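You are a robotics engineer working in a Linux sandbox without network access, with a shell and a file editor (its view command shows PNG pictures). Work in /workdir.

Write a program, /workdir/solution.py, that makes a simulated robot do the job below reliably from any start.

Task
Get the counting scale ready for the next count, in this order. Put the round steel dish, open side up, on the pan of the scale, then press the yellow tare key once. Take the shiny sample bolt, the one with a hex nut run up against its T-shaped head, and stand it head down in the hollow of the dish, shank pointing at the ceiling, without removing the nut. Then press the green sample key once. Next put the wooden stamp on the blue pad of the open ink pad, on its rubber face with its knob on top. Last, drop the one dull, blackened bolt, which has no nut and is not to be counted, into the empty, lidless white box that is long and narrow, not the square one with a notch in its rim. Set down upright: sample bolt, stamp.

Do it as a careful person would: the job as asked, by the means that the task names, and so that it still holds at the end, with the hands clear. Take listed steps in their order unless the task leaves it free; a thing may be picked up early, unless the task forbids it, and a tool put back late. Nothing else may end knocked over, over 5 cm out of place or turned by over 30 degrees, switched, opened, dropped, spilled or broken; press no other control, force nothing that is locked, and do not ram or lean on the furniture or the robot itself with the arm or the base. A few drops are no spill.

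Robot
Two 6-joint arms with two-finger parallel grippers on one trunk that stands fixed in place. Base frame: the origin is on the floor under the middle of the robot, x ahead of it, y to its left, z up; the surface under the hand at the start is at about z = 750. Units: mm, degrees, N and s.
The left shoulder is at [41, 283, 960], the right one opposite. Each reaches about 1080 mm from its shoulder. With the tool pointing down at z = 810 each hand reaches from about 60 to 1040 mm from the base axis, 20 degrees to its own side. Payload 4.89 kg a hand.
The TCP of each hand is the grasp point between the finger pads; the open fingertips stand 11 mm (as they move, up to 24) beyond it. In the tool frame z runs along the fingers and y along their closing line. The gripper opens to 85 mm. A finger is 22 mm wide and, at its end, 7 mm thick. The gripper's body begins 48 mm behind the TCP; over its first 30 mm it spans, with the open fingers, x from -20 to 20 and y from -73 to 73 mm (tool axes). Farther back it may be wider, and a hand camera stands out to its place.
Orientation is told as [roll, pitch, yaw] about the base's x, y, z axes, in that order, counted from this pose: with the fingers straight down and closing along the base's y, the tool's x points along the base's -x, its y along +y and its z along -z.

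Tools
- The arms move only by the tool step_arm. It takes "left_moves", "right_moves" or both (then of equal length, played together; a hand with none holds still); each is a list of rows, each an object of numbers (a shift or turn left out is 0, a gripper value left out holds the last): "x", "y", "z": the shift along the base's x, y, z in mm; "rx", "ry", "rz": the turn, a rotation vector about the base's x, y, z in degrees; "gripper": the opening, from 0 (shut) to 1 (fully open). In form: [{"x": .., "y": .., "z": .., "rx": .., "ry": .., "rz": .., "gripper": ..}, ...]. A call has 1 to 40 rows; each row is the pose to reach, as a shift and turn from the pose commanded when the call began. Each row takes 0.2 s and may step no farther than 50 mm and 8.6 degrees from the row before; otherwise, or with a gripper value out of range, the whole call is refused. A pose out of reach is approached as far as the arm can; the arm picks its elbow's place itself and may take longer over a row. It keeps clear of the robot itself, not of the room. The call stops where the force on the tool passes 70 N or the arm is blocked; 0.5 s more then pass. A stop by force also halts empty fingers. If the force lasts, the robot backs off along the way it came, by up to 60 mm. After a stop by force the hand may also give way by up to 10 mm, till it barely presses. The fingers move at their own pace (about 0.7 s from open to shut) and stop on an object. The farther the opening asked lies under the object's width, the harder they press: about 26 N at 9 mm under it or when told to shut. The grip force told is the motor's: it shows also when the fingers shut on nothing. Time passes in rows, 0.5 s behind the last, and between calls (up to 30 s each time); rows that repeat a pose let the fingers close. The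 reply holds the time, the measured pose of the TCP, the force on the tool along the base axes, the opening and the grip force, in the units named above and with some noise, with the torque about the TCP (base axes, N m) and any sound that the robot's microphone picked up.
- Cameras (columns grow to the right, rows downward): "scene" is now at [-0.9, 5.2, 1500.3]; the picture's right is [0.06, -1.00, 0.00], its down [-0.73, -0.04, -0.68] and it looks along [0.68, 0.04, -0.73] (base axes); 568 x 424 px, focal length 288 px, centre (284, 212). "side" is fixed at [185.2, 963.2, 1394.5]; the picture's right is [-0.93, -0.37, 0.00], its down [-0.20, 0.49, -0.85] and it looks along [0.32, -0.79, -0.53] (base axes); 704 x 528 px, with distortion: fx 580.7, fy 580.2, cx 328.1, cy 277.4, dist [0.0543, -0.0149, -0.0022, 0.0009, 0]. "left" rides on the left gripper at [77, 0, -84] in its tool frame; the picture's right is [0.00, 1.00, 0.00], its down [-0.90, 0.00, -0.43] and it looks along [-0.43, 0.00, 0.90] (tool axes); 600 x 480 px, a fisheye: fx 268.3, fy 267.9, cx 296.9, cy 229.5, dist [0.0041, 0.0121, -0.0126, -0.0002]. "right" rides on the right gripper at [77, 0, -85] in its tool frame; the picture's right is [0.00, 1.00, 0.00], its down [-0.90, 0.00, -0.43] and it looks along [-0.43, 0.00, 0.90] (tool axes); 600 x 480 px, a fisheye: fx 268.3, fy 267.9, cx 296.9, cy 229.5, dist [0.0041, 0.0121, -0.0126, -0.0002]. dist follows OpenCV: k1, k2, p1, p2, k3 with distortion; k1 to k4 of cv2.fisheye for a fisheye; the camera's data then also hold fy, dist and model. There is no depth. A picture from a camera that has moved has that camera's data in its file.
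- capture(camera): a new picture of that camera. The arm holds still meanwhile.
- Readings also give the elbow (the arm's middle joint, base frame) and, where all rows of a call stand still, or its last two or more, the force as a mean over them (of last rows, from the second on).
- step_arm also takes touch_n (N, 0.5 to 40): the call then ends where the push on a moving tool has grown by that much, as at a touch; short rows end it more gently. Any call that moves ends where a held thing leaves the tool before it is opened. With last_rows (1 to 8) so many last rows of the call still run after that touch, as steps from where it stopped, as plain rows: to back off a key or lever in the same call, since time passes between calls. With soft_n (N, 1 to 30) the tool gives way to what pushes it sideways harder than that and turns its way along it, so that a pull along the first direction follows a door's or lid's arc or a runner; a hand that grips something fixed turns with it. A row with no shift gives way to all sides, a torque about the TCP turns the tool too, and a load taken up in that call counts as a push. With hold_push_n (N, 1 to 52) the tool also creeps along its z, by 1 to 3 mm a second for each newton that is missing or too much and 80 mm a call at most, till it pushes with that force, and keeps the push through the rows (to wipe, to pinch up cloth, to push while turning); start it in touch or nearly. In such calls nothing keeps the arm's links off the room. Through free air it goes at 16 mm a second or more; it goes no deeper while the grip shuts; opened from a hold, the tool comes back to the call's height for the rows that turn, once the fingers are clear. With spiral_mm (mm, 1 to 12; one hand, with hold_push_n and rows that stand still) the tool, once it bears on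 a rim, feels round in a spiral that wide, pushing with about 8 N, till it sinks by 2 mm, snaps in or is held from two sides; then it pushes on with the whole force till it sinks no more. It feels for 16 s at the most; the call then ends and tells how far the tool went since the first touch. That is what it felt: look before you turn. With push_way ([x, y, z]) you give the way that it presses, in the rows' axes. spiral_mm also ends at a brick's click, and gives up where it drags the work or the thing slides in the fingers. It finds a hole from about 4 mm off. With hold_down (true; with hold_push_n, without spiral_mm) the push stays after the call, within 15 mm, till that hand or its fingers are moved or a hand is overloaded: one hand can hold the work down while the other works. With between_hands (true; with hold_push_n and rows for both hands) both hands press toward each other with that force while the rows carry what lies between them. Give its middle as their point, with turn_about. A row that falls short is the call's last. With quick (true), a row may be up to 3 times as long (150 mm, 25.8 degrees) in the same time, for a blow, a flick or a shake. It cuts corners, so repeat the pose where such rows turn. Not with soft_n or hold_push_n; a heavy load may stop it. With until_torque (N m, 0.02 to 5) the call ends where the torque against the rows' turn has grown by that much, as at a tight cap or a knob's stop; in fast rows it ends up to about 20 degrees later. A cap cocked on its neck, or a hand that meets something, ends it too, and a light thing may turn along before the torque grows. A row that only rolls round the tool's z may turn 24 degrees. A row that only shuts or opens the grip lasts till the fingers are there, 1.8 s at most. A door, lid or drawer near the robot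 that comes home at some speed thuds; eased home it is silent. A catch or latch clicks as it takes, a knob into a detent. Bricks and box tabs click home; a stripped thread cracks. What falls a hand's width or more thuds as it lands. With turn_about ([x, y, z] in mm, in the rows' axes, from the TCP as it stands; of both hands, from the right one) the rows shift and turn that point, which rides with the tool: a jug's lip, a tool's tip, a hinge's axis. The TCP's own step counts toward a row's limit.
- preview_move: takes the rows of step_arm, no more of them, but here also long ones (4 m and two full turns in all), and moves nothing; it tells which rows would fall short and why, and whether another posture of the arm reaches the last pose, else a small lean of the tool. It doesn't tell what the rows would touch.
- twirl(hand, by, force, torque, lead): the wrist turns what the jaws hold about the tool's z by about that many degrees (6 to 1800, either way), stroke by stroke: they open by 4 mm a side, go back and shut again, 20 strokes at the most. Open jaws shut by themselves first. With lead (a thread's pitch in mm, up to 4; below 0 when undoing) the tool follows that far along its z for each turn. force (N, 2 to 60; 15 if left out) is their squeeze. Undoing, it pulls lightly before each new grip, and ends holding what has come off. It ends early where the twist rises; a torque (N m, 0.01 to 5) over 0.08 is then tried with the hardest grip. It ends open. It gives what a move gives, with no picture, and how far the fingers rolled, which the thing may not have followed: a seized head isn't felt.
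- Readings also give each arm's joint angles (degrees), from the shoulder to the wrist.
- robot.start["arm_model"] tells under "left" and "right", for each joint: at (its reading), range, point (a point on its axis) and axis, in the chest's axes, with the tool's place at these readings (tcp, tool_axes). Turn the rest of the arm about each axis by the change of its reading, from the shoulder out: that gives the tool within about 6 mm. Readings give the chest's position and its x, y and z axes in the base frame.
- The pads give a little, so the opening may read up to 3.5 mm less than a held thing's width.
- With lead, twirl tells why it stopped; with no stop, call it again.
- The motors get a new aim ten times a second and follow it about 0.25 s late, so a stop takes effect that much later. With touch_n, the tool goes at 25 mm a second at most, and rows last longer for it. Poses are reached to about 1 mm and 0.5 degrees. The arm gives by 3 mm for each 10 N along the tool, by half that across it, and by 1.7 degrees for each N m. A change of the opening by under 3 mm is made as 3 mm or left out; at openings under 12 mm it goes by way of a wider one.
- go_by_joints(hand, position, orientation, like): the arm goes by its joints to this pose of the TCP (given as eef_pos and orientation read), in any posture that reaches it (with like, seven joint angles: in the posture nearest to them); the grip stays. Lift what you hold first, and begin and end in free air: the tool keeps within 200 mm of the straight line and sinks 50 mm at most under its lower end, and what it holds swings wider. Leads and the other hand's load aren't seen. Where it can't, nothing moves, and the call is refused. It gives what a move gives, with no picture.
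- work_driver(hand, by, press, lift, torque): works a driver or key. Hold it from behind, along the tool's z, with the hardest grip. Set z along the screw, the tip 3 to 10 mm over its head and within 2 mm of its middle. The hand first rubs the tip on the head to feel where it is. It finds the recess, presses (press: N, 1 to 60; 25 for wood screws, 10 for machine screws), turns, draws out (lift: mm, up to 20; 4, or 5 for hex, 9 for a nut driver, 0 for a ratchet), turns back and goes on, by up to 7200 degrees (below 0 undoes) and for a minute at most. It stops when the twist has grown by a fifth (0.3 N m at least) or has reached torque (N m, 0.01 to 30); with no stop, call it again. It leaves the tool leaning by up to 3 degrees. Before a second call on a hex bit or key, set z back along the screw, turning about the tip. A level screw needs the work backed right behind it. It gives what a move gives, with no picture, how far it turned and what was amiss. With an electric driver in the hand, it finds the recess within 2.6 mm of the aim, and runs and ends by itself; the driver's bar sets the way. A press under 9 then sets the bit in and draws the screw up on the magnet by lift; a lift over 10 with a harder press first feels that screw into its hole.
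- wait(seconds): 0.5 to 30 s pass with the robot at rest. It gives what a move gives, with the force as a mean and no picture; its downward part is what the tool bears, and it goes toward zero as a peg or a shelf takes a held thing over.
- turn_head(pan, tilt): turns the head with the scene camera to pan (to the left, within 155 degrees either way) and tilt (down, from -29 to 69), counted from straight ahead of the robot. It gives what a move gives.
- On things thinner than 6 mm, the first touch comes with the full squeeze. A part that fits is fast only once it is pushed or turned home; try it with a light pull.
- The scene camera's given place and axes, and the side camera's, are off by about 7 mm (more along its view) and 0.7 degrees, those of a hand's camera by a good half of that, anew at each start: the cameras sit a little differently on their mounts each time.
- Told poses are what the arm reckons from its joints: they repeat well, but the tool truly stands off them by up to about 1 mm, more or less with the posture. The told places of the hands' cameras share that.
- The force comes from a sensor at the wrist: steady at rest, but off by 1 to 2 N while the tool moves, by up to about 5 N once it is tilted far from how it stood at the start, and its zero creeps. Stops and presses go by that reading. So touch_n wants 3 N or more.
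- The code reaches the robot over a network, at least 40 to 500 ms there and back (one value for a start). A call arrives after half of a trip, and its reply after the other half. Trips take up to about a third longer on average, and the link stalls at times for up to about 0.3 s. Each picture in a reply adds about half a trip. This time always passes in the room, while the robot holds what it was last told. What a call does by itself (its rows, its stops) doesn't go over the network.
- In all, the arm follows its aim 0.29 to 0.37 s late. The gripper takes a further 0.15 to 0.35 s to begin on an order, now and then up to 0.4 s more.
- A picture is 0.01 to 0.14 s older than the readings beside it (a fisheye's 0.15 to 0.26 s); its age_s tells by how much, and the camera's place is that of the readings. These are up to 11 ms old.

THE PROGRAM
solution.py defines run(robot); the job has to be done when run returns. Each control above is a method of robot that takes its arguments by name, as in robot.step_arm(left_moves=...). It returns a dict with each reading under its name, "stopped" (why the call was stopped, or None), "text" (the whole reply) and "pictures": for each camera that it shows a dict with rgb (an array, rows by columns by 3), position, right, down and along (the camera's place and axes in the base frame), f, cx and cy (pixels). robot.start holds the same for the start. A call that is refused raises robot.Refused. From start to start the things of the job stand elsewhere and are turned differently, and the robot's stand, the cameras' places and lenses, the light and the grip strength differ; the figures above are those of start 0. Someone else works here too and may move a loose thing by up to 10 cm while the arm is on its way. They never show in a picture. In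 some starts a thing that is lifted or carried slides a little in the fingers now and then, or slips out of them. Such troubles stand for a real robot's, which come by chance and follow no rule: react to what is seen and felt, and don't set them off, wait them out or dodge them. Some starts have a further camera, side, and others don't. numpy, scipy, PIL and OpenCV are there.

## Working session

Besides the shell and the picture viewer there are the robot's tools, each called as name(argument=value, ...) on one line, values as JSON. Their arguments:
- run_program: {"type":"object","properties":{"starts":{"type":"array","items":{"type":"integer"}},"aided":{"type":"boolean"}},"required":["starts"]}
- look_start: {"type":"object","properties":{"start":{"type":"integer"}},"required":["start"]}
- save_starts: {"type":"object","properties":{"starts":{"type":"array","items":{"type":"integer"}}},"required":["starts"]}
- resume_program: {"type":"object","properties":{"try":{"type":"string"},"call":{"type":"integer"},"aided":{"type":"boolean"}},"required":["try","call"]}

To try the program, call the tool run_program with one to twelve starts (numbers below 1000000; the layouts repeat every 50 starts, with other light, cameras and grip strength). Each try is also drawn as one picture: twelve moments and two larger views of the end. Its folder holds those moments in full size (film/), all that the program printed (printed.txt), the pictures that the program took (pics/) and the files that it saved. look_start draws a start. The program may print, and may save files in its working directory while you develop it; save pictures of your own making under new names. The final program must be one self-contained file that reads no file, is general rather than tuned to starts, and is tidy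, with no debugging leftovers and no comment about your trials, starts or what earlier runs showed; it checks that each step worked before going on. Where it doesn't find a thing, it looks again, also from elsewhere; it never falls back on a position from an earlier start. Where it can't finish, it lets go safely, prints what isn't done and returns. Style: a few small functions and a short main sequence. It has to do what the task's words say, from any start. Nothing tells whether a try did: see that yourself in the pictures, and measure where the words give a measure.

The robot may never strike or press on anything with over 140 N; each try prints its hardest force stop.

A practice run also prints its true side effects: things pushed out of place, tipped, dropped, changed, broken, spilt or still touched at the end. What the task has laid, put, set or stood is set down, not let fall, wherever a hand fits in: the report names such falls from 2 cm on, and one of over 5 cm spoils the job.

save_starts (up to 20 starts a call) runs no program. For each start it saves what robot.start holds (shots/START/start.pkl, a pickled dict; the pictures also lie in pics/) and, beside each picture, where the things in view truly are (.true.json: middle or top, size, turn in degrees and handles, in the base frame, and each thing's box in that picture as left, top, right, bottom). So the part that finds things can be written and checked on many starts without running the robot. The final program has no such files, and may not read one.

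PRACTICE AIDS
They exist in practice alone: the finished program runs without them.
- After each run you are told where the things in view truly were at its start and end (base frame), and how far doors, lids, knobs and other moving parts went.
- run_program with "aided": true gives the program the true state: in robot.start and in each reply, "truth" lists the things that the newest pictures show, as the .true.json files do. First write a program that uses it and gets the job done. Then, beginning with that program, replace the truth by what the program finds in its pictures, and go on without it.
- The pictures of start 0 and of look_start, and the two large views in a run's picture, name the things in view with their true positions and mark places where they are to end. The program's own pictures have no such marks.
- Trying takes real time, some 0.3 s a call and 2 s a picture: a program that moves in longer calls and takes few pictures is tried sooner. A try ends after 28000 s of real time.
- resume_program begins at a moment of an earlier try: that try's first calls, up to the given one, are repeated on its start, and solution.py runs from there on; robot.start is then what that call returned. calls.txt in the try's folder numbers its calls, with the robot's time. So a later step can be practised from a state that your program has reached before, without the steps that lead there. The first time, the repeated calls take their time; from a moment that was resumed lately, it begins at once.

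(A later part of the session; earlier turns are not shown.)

```bash
cd /workdir/dev && cat p2_arm.py p3_bench.py
```

```text
# ---------------------------------------------------------------- hands

# Boxes round the hand in the tool's frame: from x, to x, half width in y, from z, to z.
HAND_BOXES = [(-11, 11, 27, -17, 24), (-13, 13, 48, -38, -17), (-20, 20, 70, -105, -38),
              (-56, 0, 17, -125, -86), (60, 100, 15, -120, -87), (-40, 40, 40, -190, -105),
              (-60, 60, 60, -290, -190)]
HAND_POINTS = np.array([point for x0, x1, y, z0, z1 in HAND_BOXES for point in product(
    *(np.linspace(a, b, 2 + (b - a) // 20) for a, b in ((x0, x1), (-y, y), (z0, z1))))])
CAMERA_OFFSET = 77.0


@dataclass
class Pose:
    """The tool: spun about the vertical, then leant so that the fingers point along `lean`."""
    place: np.ndarray
    spin: float = 0.0
    lean: np.ndarray = field(default_factory=lambda: np.zeros(3))

    @property
    def axes(self):
        return turn(np.cross(self.lean, UP), 1) @ turn(UP, self.spin) @ DOWN

    def shifted(self, shift):
        return Pose(self.place + shift, self.spin, self.lean)

    def at(self, z):
        return Pose(at_height(self.place, z), self.spin, self.lean)

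    def by(self, offset):
        """The pose that brings this point of the tool's frame to `place`, in the TCP's stead."""
        return self.shifted(-self.axes @ offset)

    def toward(self, goal, share):
        return Pose(*(a + (b - a) * share for a, b in zip(astuple(self), astuple(goal))))

    def gap(self, goal):
        """The distance to another pose, and the angle at most."""
        angle = abs(goal.spin - self.spin) + np.linalg.norm(goal.lean - self.lean)
        return np.linalg.norm(goal.place - self.place), angle

    def clearance(self, obstacles):
        """The hand's least distance from obstacles that are given as (outline, top)."""
        points = self.place + HAND_POINTS @ self.axes.T
        return min(np.maximum(outside(outline, points), points[:, 2] - top).min() for outline, top in obstacles)


class Hand:
    """One arm with its gripper and camera."""

    def __init__(self, robot, side):
        self.robot, self.side = robot, side
        self.readings = robot.start
        self.mount = np.zeros(6)

    @property
    def pose(self):
        axes = Rotation.from_euler("xyz", self.readings[self.side + "_orientation"], degrees=True).as_matrix() @ DOWN
        lean = heading(bearing(axes[:, 2])) * np.degrees(np.arccos(min(1, -axes[2, 2])))
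        spin = bearing(turn(np.cross(lean, UP), -1) @ -axes[:, 0])
        return Pose(np.array(self.readings[self.side + "_eef_pos"]), spin, lean)

    @property
    def width(self):
        return self.readings[self.side + "_width"]

    def rows(self, goal, step):
        start = self.pose
        distance, angle = start.gap(goal)
        count = int(np.clip(np.ceil(max(distance / step, angle / 7)), 1, 40))
        poses = [start.toward(goal, (i + 1) / count) for i in range(count)]
        moves = [(*(p.place - start.place), *rotation_vector(p.axes @ start.axes.T)) for p in poses]
        return {self.side + "_moves": [dict(zip(("x", "y", "z", "rx", "ry", "rz"), map(float, m))) for m in moves]}

    def go(self, goal, step=40.0):
        """Moves straight to a pose through free air."""
        self.readings = self.robot.step_arm(**self.rows(goal, step))
        distance, angle = self.pose.gap(goal)
        if self.readings["stopped"] or distance > 8 or angle > 5:
            raise Trouble(self.readings["stopped"] or f"the {self.side} hand fell short of its goal")

    def feel(self, goal, force=4.0, step=2.0):
        """Moves slowly toward a pose, and tells whether it touched something on the way."""
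        self.readings = self.robot.step_arm(**self.rows(goal, step), touch_n=force)
        return bool(self.readings["stopped"])

    def reaches(self, goal):
        return "fall short" not in self.robot.preview_move(**self.rows(goal, 40))["text"]

    def travel(self, goal, height=TRAVEL, step=40.0):
        """Goes to a pose; a long way is made no lower than `height`, and a long reach straight ahead."""
        if apart(self.pose.place, goal.place) > 20 or self.pose.gap(goal)[1] > 15:
            if self.pose.place[2] < height - 5:
                self.go(self.pose.at(height), step)
            above = goal.at(max(goal.place[2], height))
            near, far = sorted((self.pose, above), key=lambda pose: pose.place[0])
            if far.place[0] > FAR > near.place[0]:
                self.go(Pose(np.array([near.place[0], far.place[1], near.place[2]]), far.spin, far.lean), step)
            if goal.place[2] < height:
                self.go(above, step)
        self.go(goal, step)

    def park(self):
        """Draws the hand back toward the robot, then up and out to its own side."""
        aside = np.array([420.0, 560.0 if self.side == "left" else -560.0, BENCH + 400])
        if apart(self.pose.place, aside) > 20:
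            self.go(Pose(np.array([aside[0], self.pose.place[1], aside[2]])))
            self.go(Pose(aside))

    def grip(self, opening):
        self.readings = self.robot.step_arm(**{self.side + "_moves": [{"gripper": opening / 85}]})

    def rest(self):
        self.readings = self.robot.wait(seconds=0.5)

    def look(self):
        self.rest()
        return View(self.robot.capture(camera=self.side)["pictures"][self.side], self.mount)

    def calibrate(self, scale):
        """Corrects the camera's mount so that pictures from several poses agree on the keys."""
        side = 1 if self.side == "left" else -1
        sights = []
        for x, y, z, spin in ((40, 170, 300, -30), (40, 140, 300, 90), (120, 140, 220, 90),
                              (120, 140, 160, 0), (120, 140, 120, -30), (40, 140, 120, 0)):
            self.travel(Pose(scale.point((x, side * y - 40), KEY_TOP + z), scale.yaw + side * spin), KEY_TOP + 120)
            view = View(self.look().picture)
            keys = find_keys(view, scale.place, 160)
            if keys is not None:
                sights.append((view.picture, view.project(keys)))
                scale = scale_from(keys)
        if len(sights) < 4:
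            raise Trouble(f"the {self.side} camera does not see the keys")

        def errors(guess):
            keys = np.c_[guess[6:].reshape(3, 2), np.full(3, KEY_TOP)]
            misses = [View(picture, guess[:6]).project(keys) - pixels for picture, pixels in sights]
            return np.r_[np.ravel(misses), guess[:6] / (10, 10, 20, 1, 1, 1)]

        fit = least_squares(errors, np.r_[np.zeros(6), scale.points(list(KEYS.values())).ravel()], loss="soft_l1")
        if np.std(fit.fun) > 1.5:
            raise Trouble("the pictures of the keys disagree")
        self.mount = fit.x[:6]
        return scale_from(np.c_[fit.x[6:].reshape(3, 2), np.full(3, KEY_TOP)])


# ---------------------------------------------------------------- the bench

@dataclass(eq=False)
class Thing:
    """A loose thing: its looks on the bench and its bulk as (outline, height).

    The fingers come to it with `opening`, and read a width between `widths` while they hold it.
    """
    name: str
    shapes: list
    bulk: list
    widths: tuple = ()
    opening: float = 0.0


NUTTED = mirrored((-28.5, 4.75), (12.5, 4.75), (12.5, 8), (21.5, 8), (21.5, 11), (28.5, 11))
PLAIN = [rectangle(7, 22, 25), rectangle(50, 9.5, -3.5)]
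HANDLE = [(-38, 5), (-32, 12), (-21, 14), (-8, 7.5)]
DISH_WALL = np.vstack([circle(DISH_RADIUS), circle(DISH_RADIUS - 15)[::-1]])

LEVEL_DISH = Shape([circle(DISH_RADIUS - 0.5)], DISH_HEIGHT, 0.52)
LEANING_DISH = Shape([circle(DISH_RADIUS) * (1, 0.8)], 60, 0.62, 180)
LYING_SAMPLE = Shape([NUTTED], 8, 0.58, 360, "steel", 2.5)
SAMPLE_IN_DISH = Shape([NUTTED], 8, 0.45, 360)
UPRIGHT_SHANK = Shape([rectangle(40, 9.5)], 0, 0.3, 180)
LYING_REJECT = Shape(PLAIN, 6, 0.62, 360, "steel", 2.5)
REJECT_ON_SHEET = Shape(PLAIN, 6, 0.62, 360, "dark", 2.5)
REJECT_IN_BOX = Shape(PLAIN, 6, 0.48, 360, "steel on card", 2.5)
STANDING_STAMP = Shape([rectangle(*STAMP_SIZE)], 20, 0.62, 180, "wood")
FALLEN_STAMP = [Shape([mirrored(*HANDLE, (neck, 7.5), (neck, half), (neck + 17, half))], 22, 0.62, 360, "wood", 4)
                for neck, half in ((20, 31), (12, 18))]
STAMP_KNOB = Shape([circle(14.5)], KNOB - 6, 0.45)

DISH = Thing("dish", [LEVEL_DISH, LEANING_DISH], [(DISH_WALL, DISH_HEIGHT)], (1.6, 8), 27)
SAMPLE = Thing("sample bolt", [LYING_SAMPLE], [(NUTTED, 17)], (5.5, 15), 30)
REJECT = Thing("blackened bolt", [LYING_REJECT], [(NUTTED, 10)], (5.5, 15), 26)
STAMP = Thing("stamp", [STANDING_STAMP, *FALLEN_STAMP], [(rectangle(*STAMP_SIZE), 24), (circle(15), STAMP_HEIGHT)],
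              (12, 36), 51)
PAD = Thing("ink pad", [Shape([rectangle(100, 62)], PAD_HEIGHT, 0.55, 180, "blue")], [(rectangle(112, 215), 16)])
BOX = Thing("long white box", [Shape([rectangle(*BOX_SIZE)], BOX_HEIGHT, 0.6, 180, "brown", 10)],
            [(rectangle(215, 210), 140)])


def passes_for(thing, view, found):
    """Tells the two bolts from each other in a close view."""
    if thing is SAMPLE:
        return found.shape is SAMPLE_IN_DISH or has_nut(view, found)
    return thing is not REJECT or (is_dull(view, found) and not has_nut(view, found))


class Bench:
    """What is known of the bench: the scale's frame, the cartons, and where each thing was last seen."""

    def __init__(self):
        self.scale = None
        self.cartons = []
        self.seen = {}

    @property
    def pan(self):
        return Found(self.scale.point(PAN_MIDDLE, PAN_TOP), self.scale.yaw)

    @property
    def scale_outline(self):
        return self.pan.points(rectangle(*SCALE_SIZE, (PAN_SIZE[0] - SCALE_SIZE[0]) / 2))

    def obstacles(self, but=None):
        """All that the hand must keep clear of, as (outline, top)."""
        things = [(found.points(outline), found.place[2] + height)
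                  for thing, found in self.seen.items() if thing is not but for outline, height in thing.bulk]
        return [(self.scale_outline, PAN_TOP), *things, *((outline, np.inf) for outline in self.cartons)]

    def faces(self, thing):
        """Where the thing may rest, as (its shapes there, a level face, its height, outlines that cover it)."""
        pan, covers = self.pan.points(rectangle(*PAN_SIZE)), [self.scale_outline, *self.cartons]
        faces = [(thing.shapes, self.scale.points(BENCH_AREA), BENCH, covers)]
        if thing is DISH:
            faces.append(([LEVEL_DISH], pan, PAN_TOP, []))
        if thing is SAMPLE and SAMPLE in self.seen:
            dish = self.seen[DISH]
            faces.append((thing.shapes, pan, PAN_TOP, [dish.points(circle(DISH_RADIUS))]))
            faces.append(([SAMPLE_IN_DISH], dish.points(circle(42)), PAN_TOP + DISH_FLOOR, []))
        if thing is STAMP and PAD in self.seen:
            covers.append(self.seen[PAD].points(rectangle(*PAD_SIZE)))
            faces.append((thing.shapes, covers[-1], BENCH + PAD_HEIGHT, []))
        if thing is REJECT and REJECT in self.seen and PAD in self.seen:
            tin = self.seen[PAD].points(rectangle(125, 230))
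            faces.append(([REJECT_ON_SHEET], self.scale.points(SHEET_AREA), BENCH, [tin, *self.cartons]))
        return faces

    def spot(self, view, thing, middle, half):
        """The places within `half` of `middle` where the thing may show, the best first."""
        found = []
        for shapes, face, z, covers in self.faces(thing):
            low = np.maximum(face.min(axis=0), np.subtract(middle[:2], half))
            high = np.minimum(face.max(axis=0), np.add(middle[:2], half))
            for shape in shapes if (high > low).all() else ():
                found += [f for f in locate(view, shape, at_height((low + high) / 2, z), (high - low) / 2, 4)
                          if f.score > 0.6 and within(face, f.place, 3)
                          and not any(within(cover, f.place, -3) for cover in covers)]
        return sorted(found, key=lambda f: -f.score)

    def free_places(self, thing):
        """Places for the thing on the bench beside the scale, the roomiest first."""
        places = np.array([self.scale.point(p, BENCH) for p in product((170, 110, 50), range(290, 700, 50))])
        room = np.min([outside(outline, places) for outline, _ in self.obstacles(thing)], axis=0)
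        return places[np.argsort(-np.minimum(room, 110), kind="stable")[:6]]
```

```bash
cd /workdir/dev && cat p4_job.py
```

```text
# ---------------------------------------------------------------- looking, taking, setting down

class Worker:
    """The robot at the bench."""

    def __init__(self, robot):
        self.robot = robot
        self.left, self.right = Hand(robot, "left"), Hand(robot, "right")
        self.bench = Bench()
        self.held = None
        self.done = set()
        self.key_force = 10.0

    def roomiest(self, poses, but=None, enough=20.0, back=0.0):
        """The first pose in reach with enough room round the hand, or else the one with the most."""
        obstacles = self.bench.obstacles(but)
        tall = [(outline, top) for outline, top in obstacles if top > BENCH + 20]
        for pose in sorted(poses, key=lambda pose: [-min(pose.clearance(some), enough) for some in (tall, obstacles)]):
            if pose.clearance(tall) > -5 and all(self.left.reaches(pose.by((0, 0, z))) for z in {0, back}):
                return pose
        raise Cramped("the hand has no room or no reach there")

    def look_around(self, pan):
        """A picture from the head, with both hands out of the way."""
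        self.right.park()
        self.left.park()
        self.robot.turn_head(pan=pan, tilt=42)
        self.robot.wait(seconds=0.5)
        return View(self.robot.capture(camera="scene")["pictures"]["scene"])

    def look_down(self, point, z):
        """A picture from the left hand, with the camera above a point or, far out, leaning toward it."""
        if point[0] > FAR:
            poses = [Pose(at_height(point, z) - 30 * lean / np.linalg.norm(lean), bearing(lean), lean)
                     for lean in outward_leans(point)]
        else:
            poses = [Pose(at_height(point, z) + CAMERA_OFFSET * heading(spin), spin) for spin in (0, 45, -45, 90, 120)]
        self.left.travel(self.roomiest(poses))
        return self.left.look()

    def lookouts(self, thing):
        """Views to search for the thing, each with the middle and the half size of the area to search."""
        sweeps = [(self.bench.seen[thing].place, 280, 140)] if thing in self.bench.seen else []
        if thing is not BOX:
            sweeps += [(self.bench.scale.point(p), 300, (190, 240)) for p in product((110, 200), (280, 600, 80))]
        for place, height, half in sweeps:
            with suppress(Cramped):
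                yield self.look_down(place, BENCH + height), place, half
        if thing not in (SAMPLE, REJECT):
            for pan in (20, -10):
                yield self.look_around(pan), self.bench.scale.place, 1000

    def find(self, thing):
        """Looks from one place after another until a close view shows the thing clearly; else takes the best."""
        best = Found(None, score=0.65)
        for i, (view, middle, half) in enumerate(self.lookouts(thing)):
            for rough in self.bench.spot(view, thing, middle, half)[:3]:
                with suppress(Cramped):
                    aside = 30 * heading(120 * i) * (i > 1)
                    close = self.look_down(rough.place + aside, rough.place[2] + rough.shape.height + 150)
                    sights = [f for f in self.bench.spot(close, thing, rough.place, 45) if passes_for(thing, close, f)]
                    best = max([best, *sights], key=lambda found: found.score)
                if best.score > 1:
                    break
            if best.score > 1:
                break
        if best.place is None:
            raise Trouble(f"the {thing.name} is not to be seen")
        self.bench.seen[thing] = best
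        return best

    def close_in(self, thing, hover, height=TRAVEL, step=40.0):
        """Goes to the pose `hover(place of the thing)`, until a look or a new search shows that it has stayed put."""
        for _ in range(4):
            before = self.bench.seen[thing]
            self.left.travel(hover(before), height, step)
            now = locate(self.left.look(), before.shape, before.place, 20)[0]
            if now.score > 0.4 and now.agrees_with(before):
                self.bench.seen[thing] = now
                return now
            if self.find(thing).agrees_with(before):
                self.left.travel(hover(before), height, step)
                return before
        raise Trouble(f"the {thing.name} is not where it was seen")

    def take(self, thing, aim, back):
        """Grasps the thing at the pose `aim(its place)`, after a last look from `back` short of that."""
        hand = self.left
        hand.grip(thing.opening)
        found = self.close_in(thing, lambda found: aim(found).by((0, 0, back)))
        grasp = aim(found)
        hand.go(grasp.by((0, 0, min(back, 45))))
        if hand.feel(grasp, step=2.5):
            if hand.pose.gap(grasp)[0] > (5 if thing is DISH else PAD_HEIGHT + 6):
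                raise Trouble(f"the fingers met something at the {thing.name}")
            hand.go(hand.pose.shifted(2 * UP))
        hand.grip(0)
        self.held = Hold(thing, found, hand.pose)
        self.check_hold()
        return self.held

    def take_from_above(self, thing):
        """Grasps a lying thing at its middle."""
        def aim(found):
            leans = [lean * heading(found.yaw) for lean in (0, 14, -14, 28, -28)]
            leans += [lean * heading(bearing(found.place - SHOULDER)) for lean in (8, -8)]
            poses = [Pose(found.point((-2, 0)), spin, lean) for lean in leans for spin in spins(found.yaw)]
            return self.roomiest([tips_just_over(pose, found.place[2], thing) for pose in poses], thing, 8, 85)

        return self.take(thing, aim, 85)

    def take_slanting(self, thing, x):
        """Grasps a lying thing at `x` of its length from behind, slanting enough to turn it upright afterward."""
        def aim(found):
            pose = Pose(found.point((x, 0)), wrap(found.yaw - 180), SLANT * heading(found.yaw))
            pose = tips_just_over(pose, found.place[2], thing)
            if found.place[2] > BENCH or abs(pose.spin) > 125 or pose.clearance(self.bench.obstacles(thing)) < 5:
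                raise Cramped("the slanting hand has no room there")
            return self.roomiest([pose], thing, back=70)

        with suppress(Cramped):
            return self.take(thing, aim, 70)
        self.lay_out(thing)
        self.find(thing)
        return self.take(thing, aim, 70)

    def lay_out(self, thing):
        """Moves a lying thing to a free place, turned so that the slanting grasp fits."""
        self.find(REJECT)
        goal = Found(self.bench.free_places(thing)[0], self.bench.scale.yaw + 90)
        held = self.take_from_above(thing)
        pose = held.pose_for(goal)
        lifted = PAN_TOP + DISH_HEIGHT + 45
        self.carry(held.grasp.at(lifted), pose.at(lifted))
        self.set_down(pose, goal)

    def check_hold(self):
        thing = self.held.thing
        if not thing.widths[0] < self.left.width < thing.widths[1]:
            raise Trouble(f"the {thing.name} is not properly between the fingers")

    def carry(self, *poses, step=25.0):
        for pose in poses:
            self.left.go(pose, step)
            self.check_hold()

    def set_down(self, pose, found):
        """Lowers the held thing till it rests, which should be at about this pose, and lets go."""
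        self.carry(pose.shifted(22 * UP), step=12)
        touched = self.left.feel(pose.shifted(-22 * UP), force=3.5, step=1.0)
        self.check_hold()
        if not touched or self.left.pose.place[2] > pose.place[2] + 12:
            raise Trouble(f"the {self.held.thing.name} did not come to rest where it should")
        self.release(found)

    def release(self, found):
        """Opens the fingers and backs off; the thing is now expected at `found`."""
        self.left.grip(self.held.thing.opening)
        self.bench.seen[self.held.thing] = found
        self.held = None
        self.left.go(self.left.pose.by((0, 0, 60)), step=12)

    def recover(self):
        """After a mishap: puts back what is still held, and takes both hands up."""
        hand, held = self.left, self.held
        hand.rest()
        if held and hand.width > 1.5:
            with suppress(Trouble):
                if apart(hand.pose.place, held.grasp.place) > 10:
                    hand.travel(held.grasp.shifted(20 * UP), hand.pose.place[2] + 20, step=25)
            hand.feel(hand.pose.at(min(held.grasp.place[2], BENCH + 25)), step=1.5)
        if held:
            self.release(Found(at_height(held.carried(held.lay.place, hand.pose), held.lay.place[2])))
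        for hand in (self.right, self.left):
            hand.rest()
            with suppress(Trouble):
                hand.go(hand.pose.at(max(hand.pose.place[2], TRAVEL)))
            hand.park()


@dataclass
class Hold:
    """A thing in the left hand: where it lay, and the pose at which it was grasped."""
    thing: Thing
    lay: Found
    grasp: Pose

    def offset(self, point):
        """A point of the thing as it lay, in the tool's frame."""
        return (point - self.grasp.place) @ self.grasp.axes

    def carried(self, point, pose):
        """Where a point of the thing as it lay is with the hand at this pose."""
        return pose.place + pose.axes @ self.offset(point)

    def pose_for(self, goal):
        """The hand's pose that has the thing at `goal`, turned only about the vertical."""
        change = goal.yaw - self.lay.yaw
        pose = Pose(goal.place, wrap(self.grasp.spin + change), turn(UP, change) @ self.grasp.lean)
        return pose.by(self.offset(self.lay.place))

    def upright(self, end, goal, slope=0.0):
        """The hand's pose that stands a thing in the slanting grasp on this end, the fingers toward the goal's yaw."""
        return Pose(goal.place, goal.yaw, (90 + slope - SLANT) * heading(goal.yaw)).by(self.offset(end))


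def tips_just_over(pose, ground, thing):
    """The pose that has the ends of the fingers, opened for the thing, at its place and just clear of the ground."""
    half_gap = thing.opening / 2
    corners = np.array(list(product((-11, 11), (-half_gap, half_gap), [FINGERTIPS]))) @ pose.axes.T
    return pose.by((0, 0, 17)).at(ground + 1.8 - corners[:, 2].min())


def outward_leans(point):
    return [lean * heading(bearing(point - SHOULDER)) for lean in (25, 32, 40)]


def spins(yaw, period=180, limit=115):
    """The wrist's spins that line up with a yaw, the smallest first."""
    return sorted((s for s in wrap(yaw + np.arange(0, 360, period)) if abs(s) <= limit), key=abs)


# ---------------------------------------------------------------- the steps

def get_bearings(worker):
    """Finds the scale and the larger things with the head, and calibrates the hands' cameras on the keys."""
    bench = worker.bench
    for pan in (5, -25, 30):
        view = worker.look_around(pan)
        keys = find_keys(view, (500, 0), (300, 700))
        if keys is not None:
            break
    else:
        raise Trouble("the scale is not to be seen")
    bench.scale, bench.cartons = scale_from(keys), find_cartons(view)
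    for thing in (DISH, PAD, STAMP, BOX):
        middle, half = ((950, 200), (250, 500)) if thing is BOX else ((500, 250), (230, 450))
        for found in bench.spot(view, thing, middle, half)[:1]:
            bench.seen[thing] = found
    worker.right.grip(0)
    for hand in (worker.right, worker.left):
        bench.scale = hand.calibrate(bench.scale)
        worker.right.park()
    worker.find(STAMP)
    worker.done.add("bearings")


def dish_is_on_pan(worker):
    dish = worker.find(DISH)
    return dish.place[2] == PAN_TOP and apart(dish.place, worker.bench.pan.place) < 14


def draw_dish_clear(worker):
    """Draws a dish that leans on the scale away from it, with the fingertips in its hollow."""
    hand, away = worker.left, heading(worker.bench.scale.yaw + 90)
    low = Pose(worker.bench.seen[DISH].place + 45 * away + FINGERTIPS * UP)
    hand.grip(0)
    hand.travel(low.at(PAN_TOP + 40))
    hand.feel(low)
    hand.go(hand.pose.shifted(55 * away + 4 * UP), step=5)
    hand.go(hand.pose.at(TRAVEL))


def put_dish_on_pan(worker):
    """Pinches the wall of the dish, and sets it down with the hand on the side of the displays."""
    if worker.bench.seen[DISH].shape is LEANING_DISH:
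        return draw_dish_clear(worker)
    pan = worker.bench.pan

    def pinch(dish, side):
        rim = dish.place + (DISH_RADIUS - 2) * heading(side) + (DISH_HEIGHT + 1) * UP
        return Pose(rim, side - 90, -DISH_FLARE * heading(side))

    sides = pan.yaw + 90 + np.array(sorted(range(-105, 76, 15), key=abs))
    held = worker.take(DISH, lambda dish: worker.roomiest([pinch(dish, s) for s in sides], DISH), 35)
    goal, lifted = pinch(pan, pan.yaw + 90), PAN_TOP + DISH_HEIGHT + 26
    worker.carry(held.grasp.at(lifted), goal.at(lifted), step=20)
    worker.set_down(goal, pan)


def press(worker, colour):
    """Presses a key with the right hand; it counts if it clicks or the displays change."""
    bench, hand = worker.bench, worker.right
    worker.left.travel(Pose(bench.scale.point((130, 420), BENCH + 250)))
    for back in (130, 40, 40):
        before = bench.scale
        hand.travel(Pose(before.point(KEYS[colour], KEY_TOP + FINGERTIPS + back), before.yaw))
        view = hand.look()
        keys = find_keys(view, before.place, 200)
        if keys is not None:
            bench.scale = scale_from(keys)
            if back < 100 and apart(bench.scale.place, before.place) < 4:
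                break
    else:
        raise Trouble(f"the {colour} key is not to be seen")
    hover = hand.pose
    lean = 12 * heading(bench.scale.yaw + 90)
    on_key = Pose(bench.scale.point(KEYS[colour], KEY_TOP), bench.scale.yaw, lean).by((0, -7, FINGERTIPS))
    hand.go(on_key.shifted(4 * UP), step=15)
    hand.feel(on_key.shifted(-(6 + 0.4 * worker.key_force) * UP), worker.key_force, step=0.3)
    if "click" in hand.readings["text"]:
        worker.done.add(colour)
    hand.go(hand.pose.shifted(15 * UP))
    hand.go(hover)
    displays = [[bench.scale.point((x, y)) for y in range(25, 135)] for x in range(-12, 12)]
    old, new = (v.sample(displays)[0].mean(axis=2) for v in (view, hand.look()))
    if np.mean(np.abs(old / old.mean() - new / new.mean()) > 0.35) > 0.02:
        worker.done.add(colour)
    if colour not in worker.done:
        worker.key_force = min(40.0, 1.7 * worker.key_force)
    hand.park()


def sample_stands(worker):
    """Whether two slanting views, from different sides, show the bolt upright where it was put."""
    if "stood" in worker.done:
        foot = worker.bench.seen[DISH].place + DISH_FLOOR * UP
        scores = []
        for side in (90, 150, 40):
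            way = -heading(worker.bench.scale.yaw + side)
            worker.left.travel(Pose(foot - 60 * way + 125 * UP, bearing(way), 35 * way))
            view = worker.left.look().tipped(foot + (BOLT_LENGTH - 20) * UP)
            scores.append(match(view, UPRIGHT_SHANK, np.zeros(3), 8, 0.7, np.arange(-4, 5, 2))[0].score)
        if np.median(scores) > 1:
            return True
        worker.done.remove("stood")
    return False


def stand_sample_in_dish(worker):
    bench = worker.bench
    worker.find(SAMPLE)
    held = worker.take_slanting(SAMPLE, -10)
    head = held.lay.point((BOLT_LENGTH / 2, 0)) + 9.5 * UP

    def over(dish):
        return held.upright(head, Found(dish.place + DISH_FLOOR * UP, bench.scale.yaw - 90), BOLT_SLOPE)

    lifted = PAN_TOP + DISH_HEIGHT + 70
    worker.carry(held.grasp.at(lifted), step=15)
    dish = worker.close_in(DISH, lambda dish: over(dish).at(lifted + 20), lifted, step=25)
    worker.done.add("stood")
    worker.set_down(over(dish), Found(dish.place + DISH_FLOOR * UP))


def stamp_is_on_pad(worker):
    pad, stamp = worker.find(PAD), worker.find(STAMP)
    corners = stamp.points(rectangle(*STAMP_SIZE))
    inside = outside(pad.points(rectangle(*PAD_SIZE)), corners).max() < 0
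    return inside and stamp.place[2] > BENCH and stamp.shape is STANDING_STAMP


def stand_stamp_up(worker):
    """Takes the fallen stamp by its knob, and sets it on its face at a free place."""
    bench = worker.bench
    held = worker.take_slanting(STAMP, -22)
    face = held.lay.point((STAMP_HEIGHT / 2, 0)) + STAMP_SIZE[1] / 2 * UP
    lifted = BENCH + 130
    worker.carry(held.grasp.at(lifted), step=12)
    pose = worker.roomiest([held.upright(face, Found(p, bench.scale.yaw - 90)) for p in bench.free_places(STAMP)], STAMP)
    worker.carry(pose.at(lifted))
    worker.set_down(pose, Found(held.carried(face, pose)))


def put_stamp_on_pad(worker):
    """Carries the stamp by its knob; close to the trunk the hand has to lean a little."""
    seen = worker.bench.seen[STAMP]
    if seen.shape in FALLEN_STAMP:
        return stand_stamp_up(worker)
    knob = locate(worker.look_down(seen.place, seen.place[2] + 170), STAMP_KNOB, seen.place, 30)[0]
    leans = [np.zeros(3), 6 * heading(180)]

    def aim(stamp):
        place = stamp.place + (knob.place - seen.place) * (knob.score > 1) + KNOB * UP
        return worker.roomiest([Pose(place, spin, lean) for lean in leans for spin in spins(stamp.yaw)], STAMP, back=45)

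    def over(pad):
        yaws = spins(pad.yaw)
        poses = [held.pose_for(Found(pad.place + PAD_HEIGHT * UP, held.lay.yaw + yaw - held.grasp.spin)) for yaw in yaws]
        return worker.roomiest([Pose(pose.place, pose.spin, lean) for lean in leans for pose in poses], STAMP)

    held = worker.take(STAMP, aim, 45)
    lifted = held.grasp.place[2] + PAD_HEIGHT + 22
    worker.carry(held.grasp.at(lifted), step=10)
    pad = worker.close_in(PAD, lambda pad: over(pad).at(lifted), lifted, step=20)
    worker.set_down(over(pad), Found(pad.place + PAD_HEIGHT * UP, pad.yaw))


def reject_is_in_box(worker):
    if "dropped" not in worker.done:
        return False
    box = worker.find(BOX)
    inside = box.points(rectangle(*BOX_SIZE) * 0.95)
    for shift in ((0, 0), (40, 0), (-30, 25), (0, -30)):
        view = worker.look_down(box.point(shift), BENCH + 200)
        for bolt in locate(view, REJECT_IN_BOX, box.place + 3 * UP, BOX_SIZE[0] / 2, 4):
            if bolt.score > 1 and within(inside, bolt.place):
                return True
    if within(inside, worker.bench.seen[REJECT].place):
        raise Trouble("the blackened bolt is not to be seen in the box")
    worker.done.remove("dropped")
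    return False


def drop_reject_in_box(worker):
    """Lets the bolt go at the level of the rim, where only the fingers can reach into the box."""
    def over(box):
        place = box.place + (BOX_HEIGHT + 20) * UP
        poses = (Pose(place - 10 * lean / np.linalg.norm(lean), bearing(lean), lean) for lean in outward_leans(place))
        return next((pose for pose in poses if worker.left.reaches(pose)), Pose(place))

    worker.find(BOX)
    worker.find(REJECT)
    held = worker.take_from_above(REJECT)
    worker.carry(held.grasp.at(TRAVEL - 20), step=15)
    pose = over(worker.close_in(BOX, lambda box: over(box).by((0, 0, 90)), TRAVEL - 20))
    worker.check_hold()
    if worker.left.feel(pose, step=5):
        raise Trouble("the hand met something at the box")
    worker.release(worker.bench.seen[BOX])
    worker.done.add("dropped")


STEPS = [
    ("finding the scale", lambda worker: "bearings" in worker.done, get_bearings),
    ("putting the dish on the pan", dish_is_on_pan, put_dish_on_pan),
    ("pressing the tare key", lambda worker: "yellow" in worker.done, lambda worker: press(worker, "yellow")),
    ("standing the sample bolt in the dish", sample_stands, stand_sample_in_dish),
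    ("pressing the sample key", lambda worker: "green" in worker.done, lambda worker: press(worker, "green")),
    ("putting the stamp on the ink pad", stamp_is_on_pad, put_stamp_on_pad),
    ("dropping the blackened bolt into the box", reject_is_in_box, drop_reject_in_box),
]


def achieve(worker, is_done, act):
    """Acts until a look shows that the step is done, recovering after each mishap."""
    for tries_left in range(7, -1, -1):
        try:
            if is_done(worker):
                return True
            if tries_left:
                act(worker)
        except (Trouble, worker.robot.Refused) as trouble:
            print("Trouble:", trouble)
            with suppress(Trouble, worker.robot.Refused):
                worker.recover()
    return False


def run(robot):
    worker = Worker(robot)
    for i, (_, is_done, act) in enumerate(STEPS):
        if not achieve(worker, is_done, act):
            print("Not done:", "; ".join(name for name, _, _ in STEPS[i:]))
            break
    else:
        print("All steps are done.")
    for hand in (worker.left, worker.right):
        with suppress(Trouble, robot.Refused):
            hand.park()
```

```bash
cd /workdir/dev && cat harness.py build.sh sum.sh inj_drop.py ed.py lib.py t1.py
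```

```text
# ======================= development harness
import pickle as _pk, time as _t, sys as _sys
_run = run
FAULT = {}
def run(robot):
    notes=[]; log=[]; T={}; W=[None]; clock=[0]; rel=[None]
    NAMES={'dish':'steel parts dish','sample bolt':'sample bolt','blackened bolt':'blackened t-bolt','stamp':'rubber stamp','ink pad':'ink pad top','long white box':'oblong lidless box'}
    def note(*a): notes.append('%5.0f '%clock[0]+' '.join(str(x) for x in a))
    def C(t): return np.array(t.get('centre',t.get('top')))
    np.set_printoptions(precision=1,suppress=True)
    def upd(r):
        clock[0]=r.get('clock',clock[0]); w=W[0]
        held=NAMES[w.held.thing.name] if w and w.held else None
        for t in r.get('truth',[]):
            n=t['name']+(' top' if 'top' in t else '')
            if n in T and n!=held and (n in NAMES.values() or n=='counting scale') and (np.linalg.norm(C(t)-C(T[n]))>2.5 or abs(t.get('tilt',0)-T[n].get('tilt',0))>4):
                note('TRUE-MOVED',n,C(T[n]),T[n]['yaw'],'->',C(t),t['yaw'],'tilt',t.get('tilt'),'hand',r.get('left_eef_pos'))
            T[n]=t
            if n==held and 'left_eef_pos' in r and r['left_width']<w.held.thing.widths[1]+3:
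                A=Rotation.from_euler('xyz',r['left_orientation'],degrees=True).as_matrix()@DOWN; q=(C(t)-r['left_eef_pos'])@A
                if rel[0] is not None and np.linalg.norm(q-rel[0])>2: note('TRUE-SLID',n,q-rel[0],'at',C(t),'tilt',t['tilt'],'w',r['left_width'])
                if rel[0] is None or np.linalg.norm(q-rel[0])>2: rel[0]=q
        if not held: rel[0]=None
    class P:
        start=robot.start; Refused=robot.Refused
        def __getattr__(s,n):
            def f(**k):
                r=getattr(robot,n)(**k); upd(r)
                if n=='capture':
                    fr=_sys._getframe(1); names=[]
                    while fr: names.append(fr.f_code.co_name); fr=fr.f_back
                    c=k['camera']; m=np.zeros(6) if c=='scene' else getattr(W[0],c).mount
                    if 'calibrate' not in names: log.append(('/'.join(x for x in names[:6] if x not in('look','<genexpr>','run','achieve','<lambda>','<module>')),r['pictures'][c],m.copy(),dict(T)))
                elif n=='step_arm':
                    heard=[l for l in r['text'].split('\n') if 'heard' in l]
                    if (heard and 'click' not in heard[0]) or (r['stopped'] and 'as much as' not in r['stopped']): note('STOP',r['stopped'] and r['stopped'][:110],heard,r['left_eef_pos'],r['left_width'])
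                elif n=='preview_move' and 'short' in r['text']: note('PREVIEW',r['text'][:200])
                return r
            return f
    def wrapm(cls,name,after):
        old=getattr(cls,name)
        def new(s,*a,**k):
            out=old(s,*a,**k); after(s,out,*a); return out
        setattr(cls,name,new)
    def err(thing,f):
        t=T.get(NAMES[thing.name])
        if not t: return '%s %s %.0f s%.2f'%(thing.name,f.place,f.yaw,f.score)
        off={'blackened bolt':180,'long white box':90}.get(thing.name,0)
        return '%s err %s a%.0f z%.0f s%.2f'%(thing.name,(f.place-C(t))[:2],wrap(f.yaw-t['yaw']-off,f.shape.period or 1e-9),f.place[2],f.score)+' FALLEN'*(f.shape in FALLEN_STAMP)+' SPECIAL'*(f.shape in (LEANING_DISH,SAMPLE_IN_DISH,REJECT_ON_SHEET))
    wrapm(Worker,'__init__',lambda s,o,*a:W.__setitem__(0,s))
    wrapm(Worker,'find',lambda s,o,t:note('find',err(t,o),'pic',len(log)-1))
    wrapm(Worker,'close_in',lambda s,o,t,*a:note('hover',err(t,s.bench.seen[t]),'spin %.0f'%s.left.pose.spin,'pic',len(log)-1))
    wrapm(Worker,'take',lambda s,o,t,*a:note('took',t.name,s.left.width))
    wrapm(Hand,'feel',lambda s,o,g,*a:note('feel',s.side,o,s.pose.place-g.place,'click '*s.readings['text'].count('click')))
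    wrapm(Hand,'calibrate',lambda s,o,*a:note('cal',s.side,s.mount))
    g=globals(); oldl=g['locate']; oldm=g['match']
    def loc(*a):
        o=oldl(*a); n=_sys._getframe(1).f_code.co_name
        if n in('put_stamp_on_pad','reject_is_in_box'): note(n,[((f.place-a[2])[:2].round().tolist(),round(f.score,2)) for f in o])
        return o
    def mat(*a):
        o=oldm(*a); n=_sys._getframe(1).f_code.co_name
        if n=='sample_stands': note(n,o[0].place,o[0].yaw,'%.2f'%o[0].score,'true tilt',T.get('sample bolt',{}).get('tilt'),'pic',len(log)-1)
        return o
    g['locate']=loc; g['match']=mat
    g['print']=lambda *a:(note('PRINT',*a),_sys.stdout.write(' '.join(map(str,a))[:150]+'\n'))
    exec(INJECT,{**g,**locals()})
    t0=_t.process_time(); upd(robot.start)
    try: _run(P())
    finally:
        note('cpu %.0f'%(_t.process_time()-t0))
        open('notes.txt','w').write('\n'.join(notes)+'\n'); _pk.dump(log,open('log.pkl','wb'))
#!/bin/bash
# build.sh [dev [inject.py]]
cd /workdir/dev
cat p0_head.py p1_see.py p2_arm.py p3_bench.py p4_job.py > clean.py
cp clean.py ../solution.py
if [ "$1" = dev ]; then cat harness.py >> ../solution.py; python - "$2" >> ../solution.py <<'P'
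import sys
print('INJECT=%r'%(open(sys.argv[1]).read() if sys.argv[1] else ''))
P
fi
python -m pyflakes clean.py 2>/dev/null; python -c "import runpy;runpy.run_path('/workdir/solution.py')"; wc -l clean.py
#!/bin/bash
cd /workdir/runs
for d in $1*; do echo "== $d $(tail -1 $d/notes.txt)"; grep -h "TRUE-\|STOP st\|PRINT [TN]\|click click" $d/notes.txt | grep -v "PRINT Trouble: stopped" | cut -c1-${2:-170} | head -${3:-12}; done
rng=np.random.default_rng(int(abs(robot.start['left_eef_pos'][0])*10))
PLAN={'dish':[rng.choice([1,1,2])],'sample bolt':[rng.choice([0,1,1,2,3])],'blackened bolt':[rng.choice([0,1,1,2])]}
cnt={}
def mk(name):
    old=getattr(Hand,name)
    def new(s,goal,*a,**k):
        w=W[0]
        if s.side=='left' and w.held and PLAN.get(w.held.thing.name):
            n=w.held.thing.name; c=cnt.get(n,0); cnt[n]=c+1
            if c>=PLAN[n][0]:
                PLAN[n].pop(0); cnt[n]=0
                mid=s.pose.toward(goal,rng.uniform(.25,1 if name=='go' else .4)); s.readings=s.robot.step_arm(**s.rows(mid,20))
                s.grip(w.held.thing.opening); s.rest(); s.grip(0)
                t=T[NAMES[n]]; note('=== DROPPED',n,c,'hand',s.pose.place,'->',C(t),t['yaw'],t['tilt'],'w',s.width)
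                if name=='feel': return True
                raise Trouble('left the tool')
        return old(s,goal,*a,**k)
    setattr(Hand,name,new)
mk('go'); mk('feel')
def sub(f,a,b,n=1):
    s=open('/workdir/dev/'+f).read()
    assert s.count(a)>=1,(f,a)
    assert n!=1 or s.count(a)==1,('many',f,a)
    open('/workdir/dev/'+f,'w').write(s.replace(a,b))
def between(f,a,b,new):
    s=open('/workdir/dev/'+f).read(); i=s.index(a); j=s.index(b,i) if b else len(s)
    open('/workdir/dev/'+f,'w').write(s[:i]+new+s[j:])
exec(''.join(open('/workdir/dev/'+f).read() for f in ('p0_head.py','p1_see.py','p2_arm.py','p3_bench.py','p4_job.py')))
import pickle,glob,sys,time
from cam import sheet
np.set_printoptions(precision=1,suppress=True,linewidth=200)
def logs(pat):
    for d in sorted(glob.glob('/workdir/runs/'+pat)):
        try: yield d.split('/')[-1],pickle.load(open(d+'/log.pkl','rb'))
        except FileNotFoundError: pass
def C(T,n): t=T[n]; return np.array(t.get('centre',t.get('top')))
from lib import *
def bench_of(T):
    b=Bench(); k=C(T,'tare key'); b.scale=Found(at_height(k,KEY_TOP),0)
    b.seen[DISH]=Found(at_height(C(T,'steel parts dish'),812)); t=T['ink pad top']; b.seen[PAD]=Found(at_height(t['top'],750),t['yaw']); b.seen[SAMPLE]=b.seen[REJECT]=b.seen[PAD]
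    return b
print('flat dish: level / leaning')
o=[]
for run,log in logs('018*'):
    for nm,p,m,T in log[:12]:
        if 'dish' in nm and nm.startswith('look_down'):
            c=C(T,'steel parts dish')
            if c[2]<780: v=View(p,m); o.append([round(locate(v,s,at_height(c,750),45)[0].score,2) for s in DISH.shapes])
print(o)
for r,th,n,rng in (('023_start181',SAMPLE,'sample bolt',range(18,60)),('023_start183',SAMPLE,'sample bolt',range(17,50)),('023_start180',SAMPLE,'sample bolt',range(15,45)),('023_start180',REJECT,'blackened t-bolt',range(77,99)),('023_start182',REJECT,'blackened t-bolt',range(48,69))):
    run,log=next(logs(r)); tr=[];fa=[]
    for i in rng:
        nm,p,m,T=log[i]
        if not nm.startswith('look_down/find'): continue
        v=View(p,m); b=bench_of(T)
        for f in b.spot(v,th,v.place,45):
            if passes_for(th,v,f): (tr if apart(f.place,C(T,n))<8 else fa).append((round(f.score,2),f.shape.colour,int(f.place[2])))
    print(r,n,'true',tr[:6],'\n   false',sorted(fa)[::-1][:6])
```

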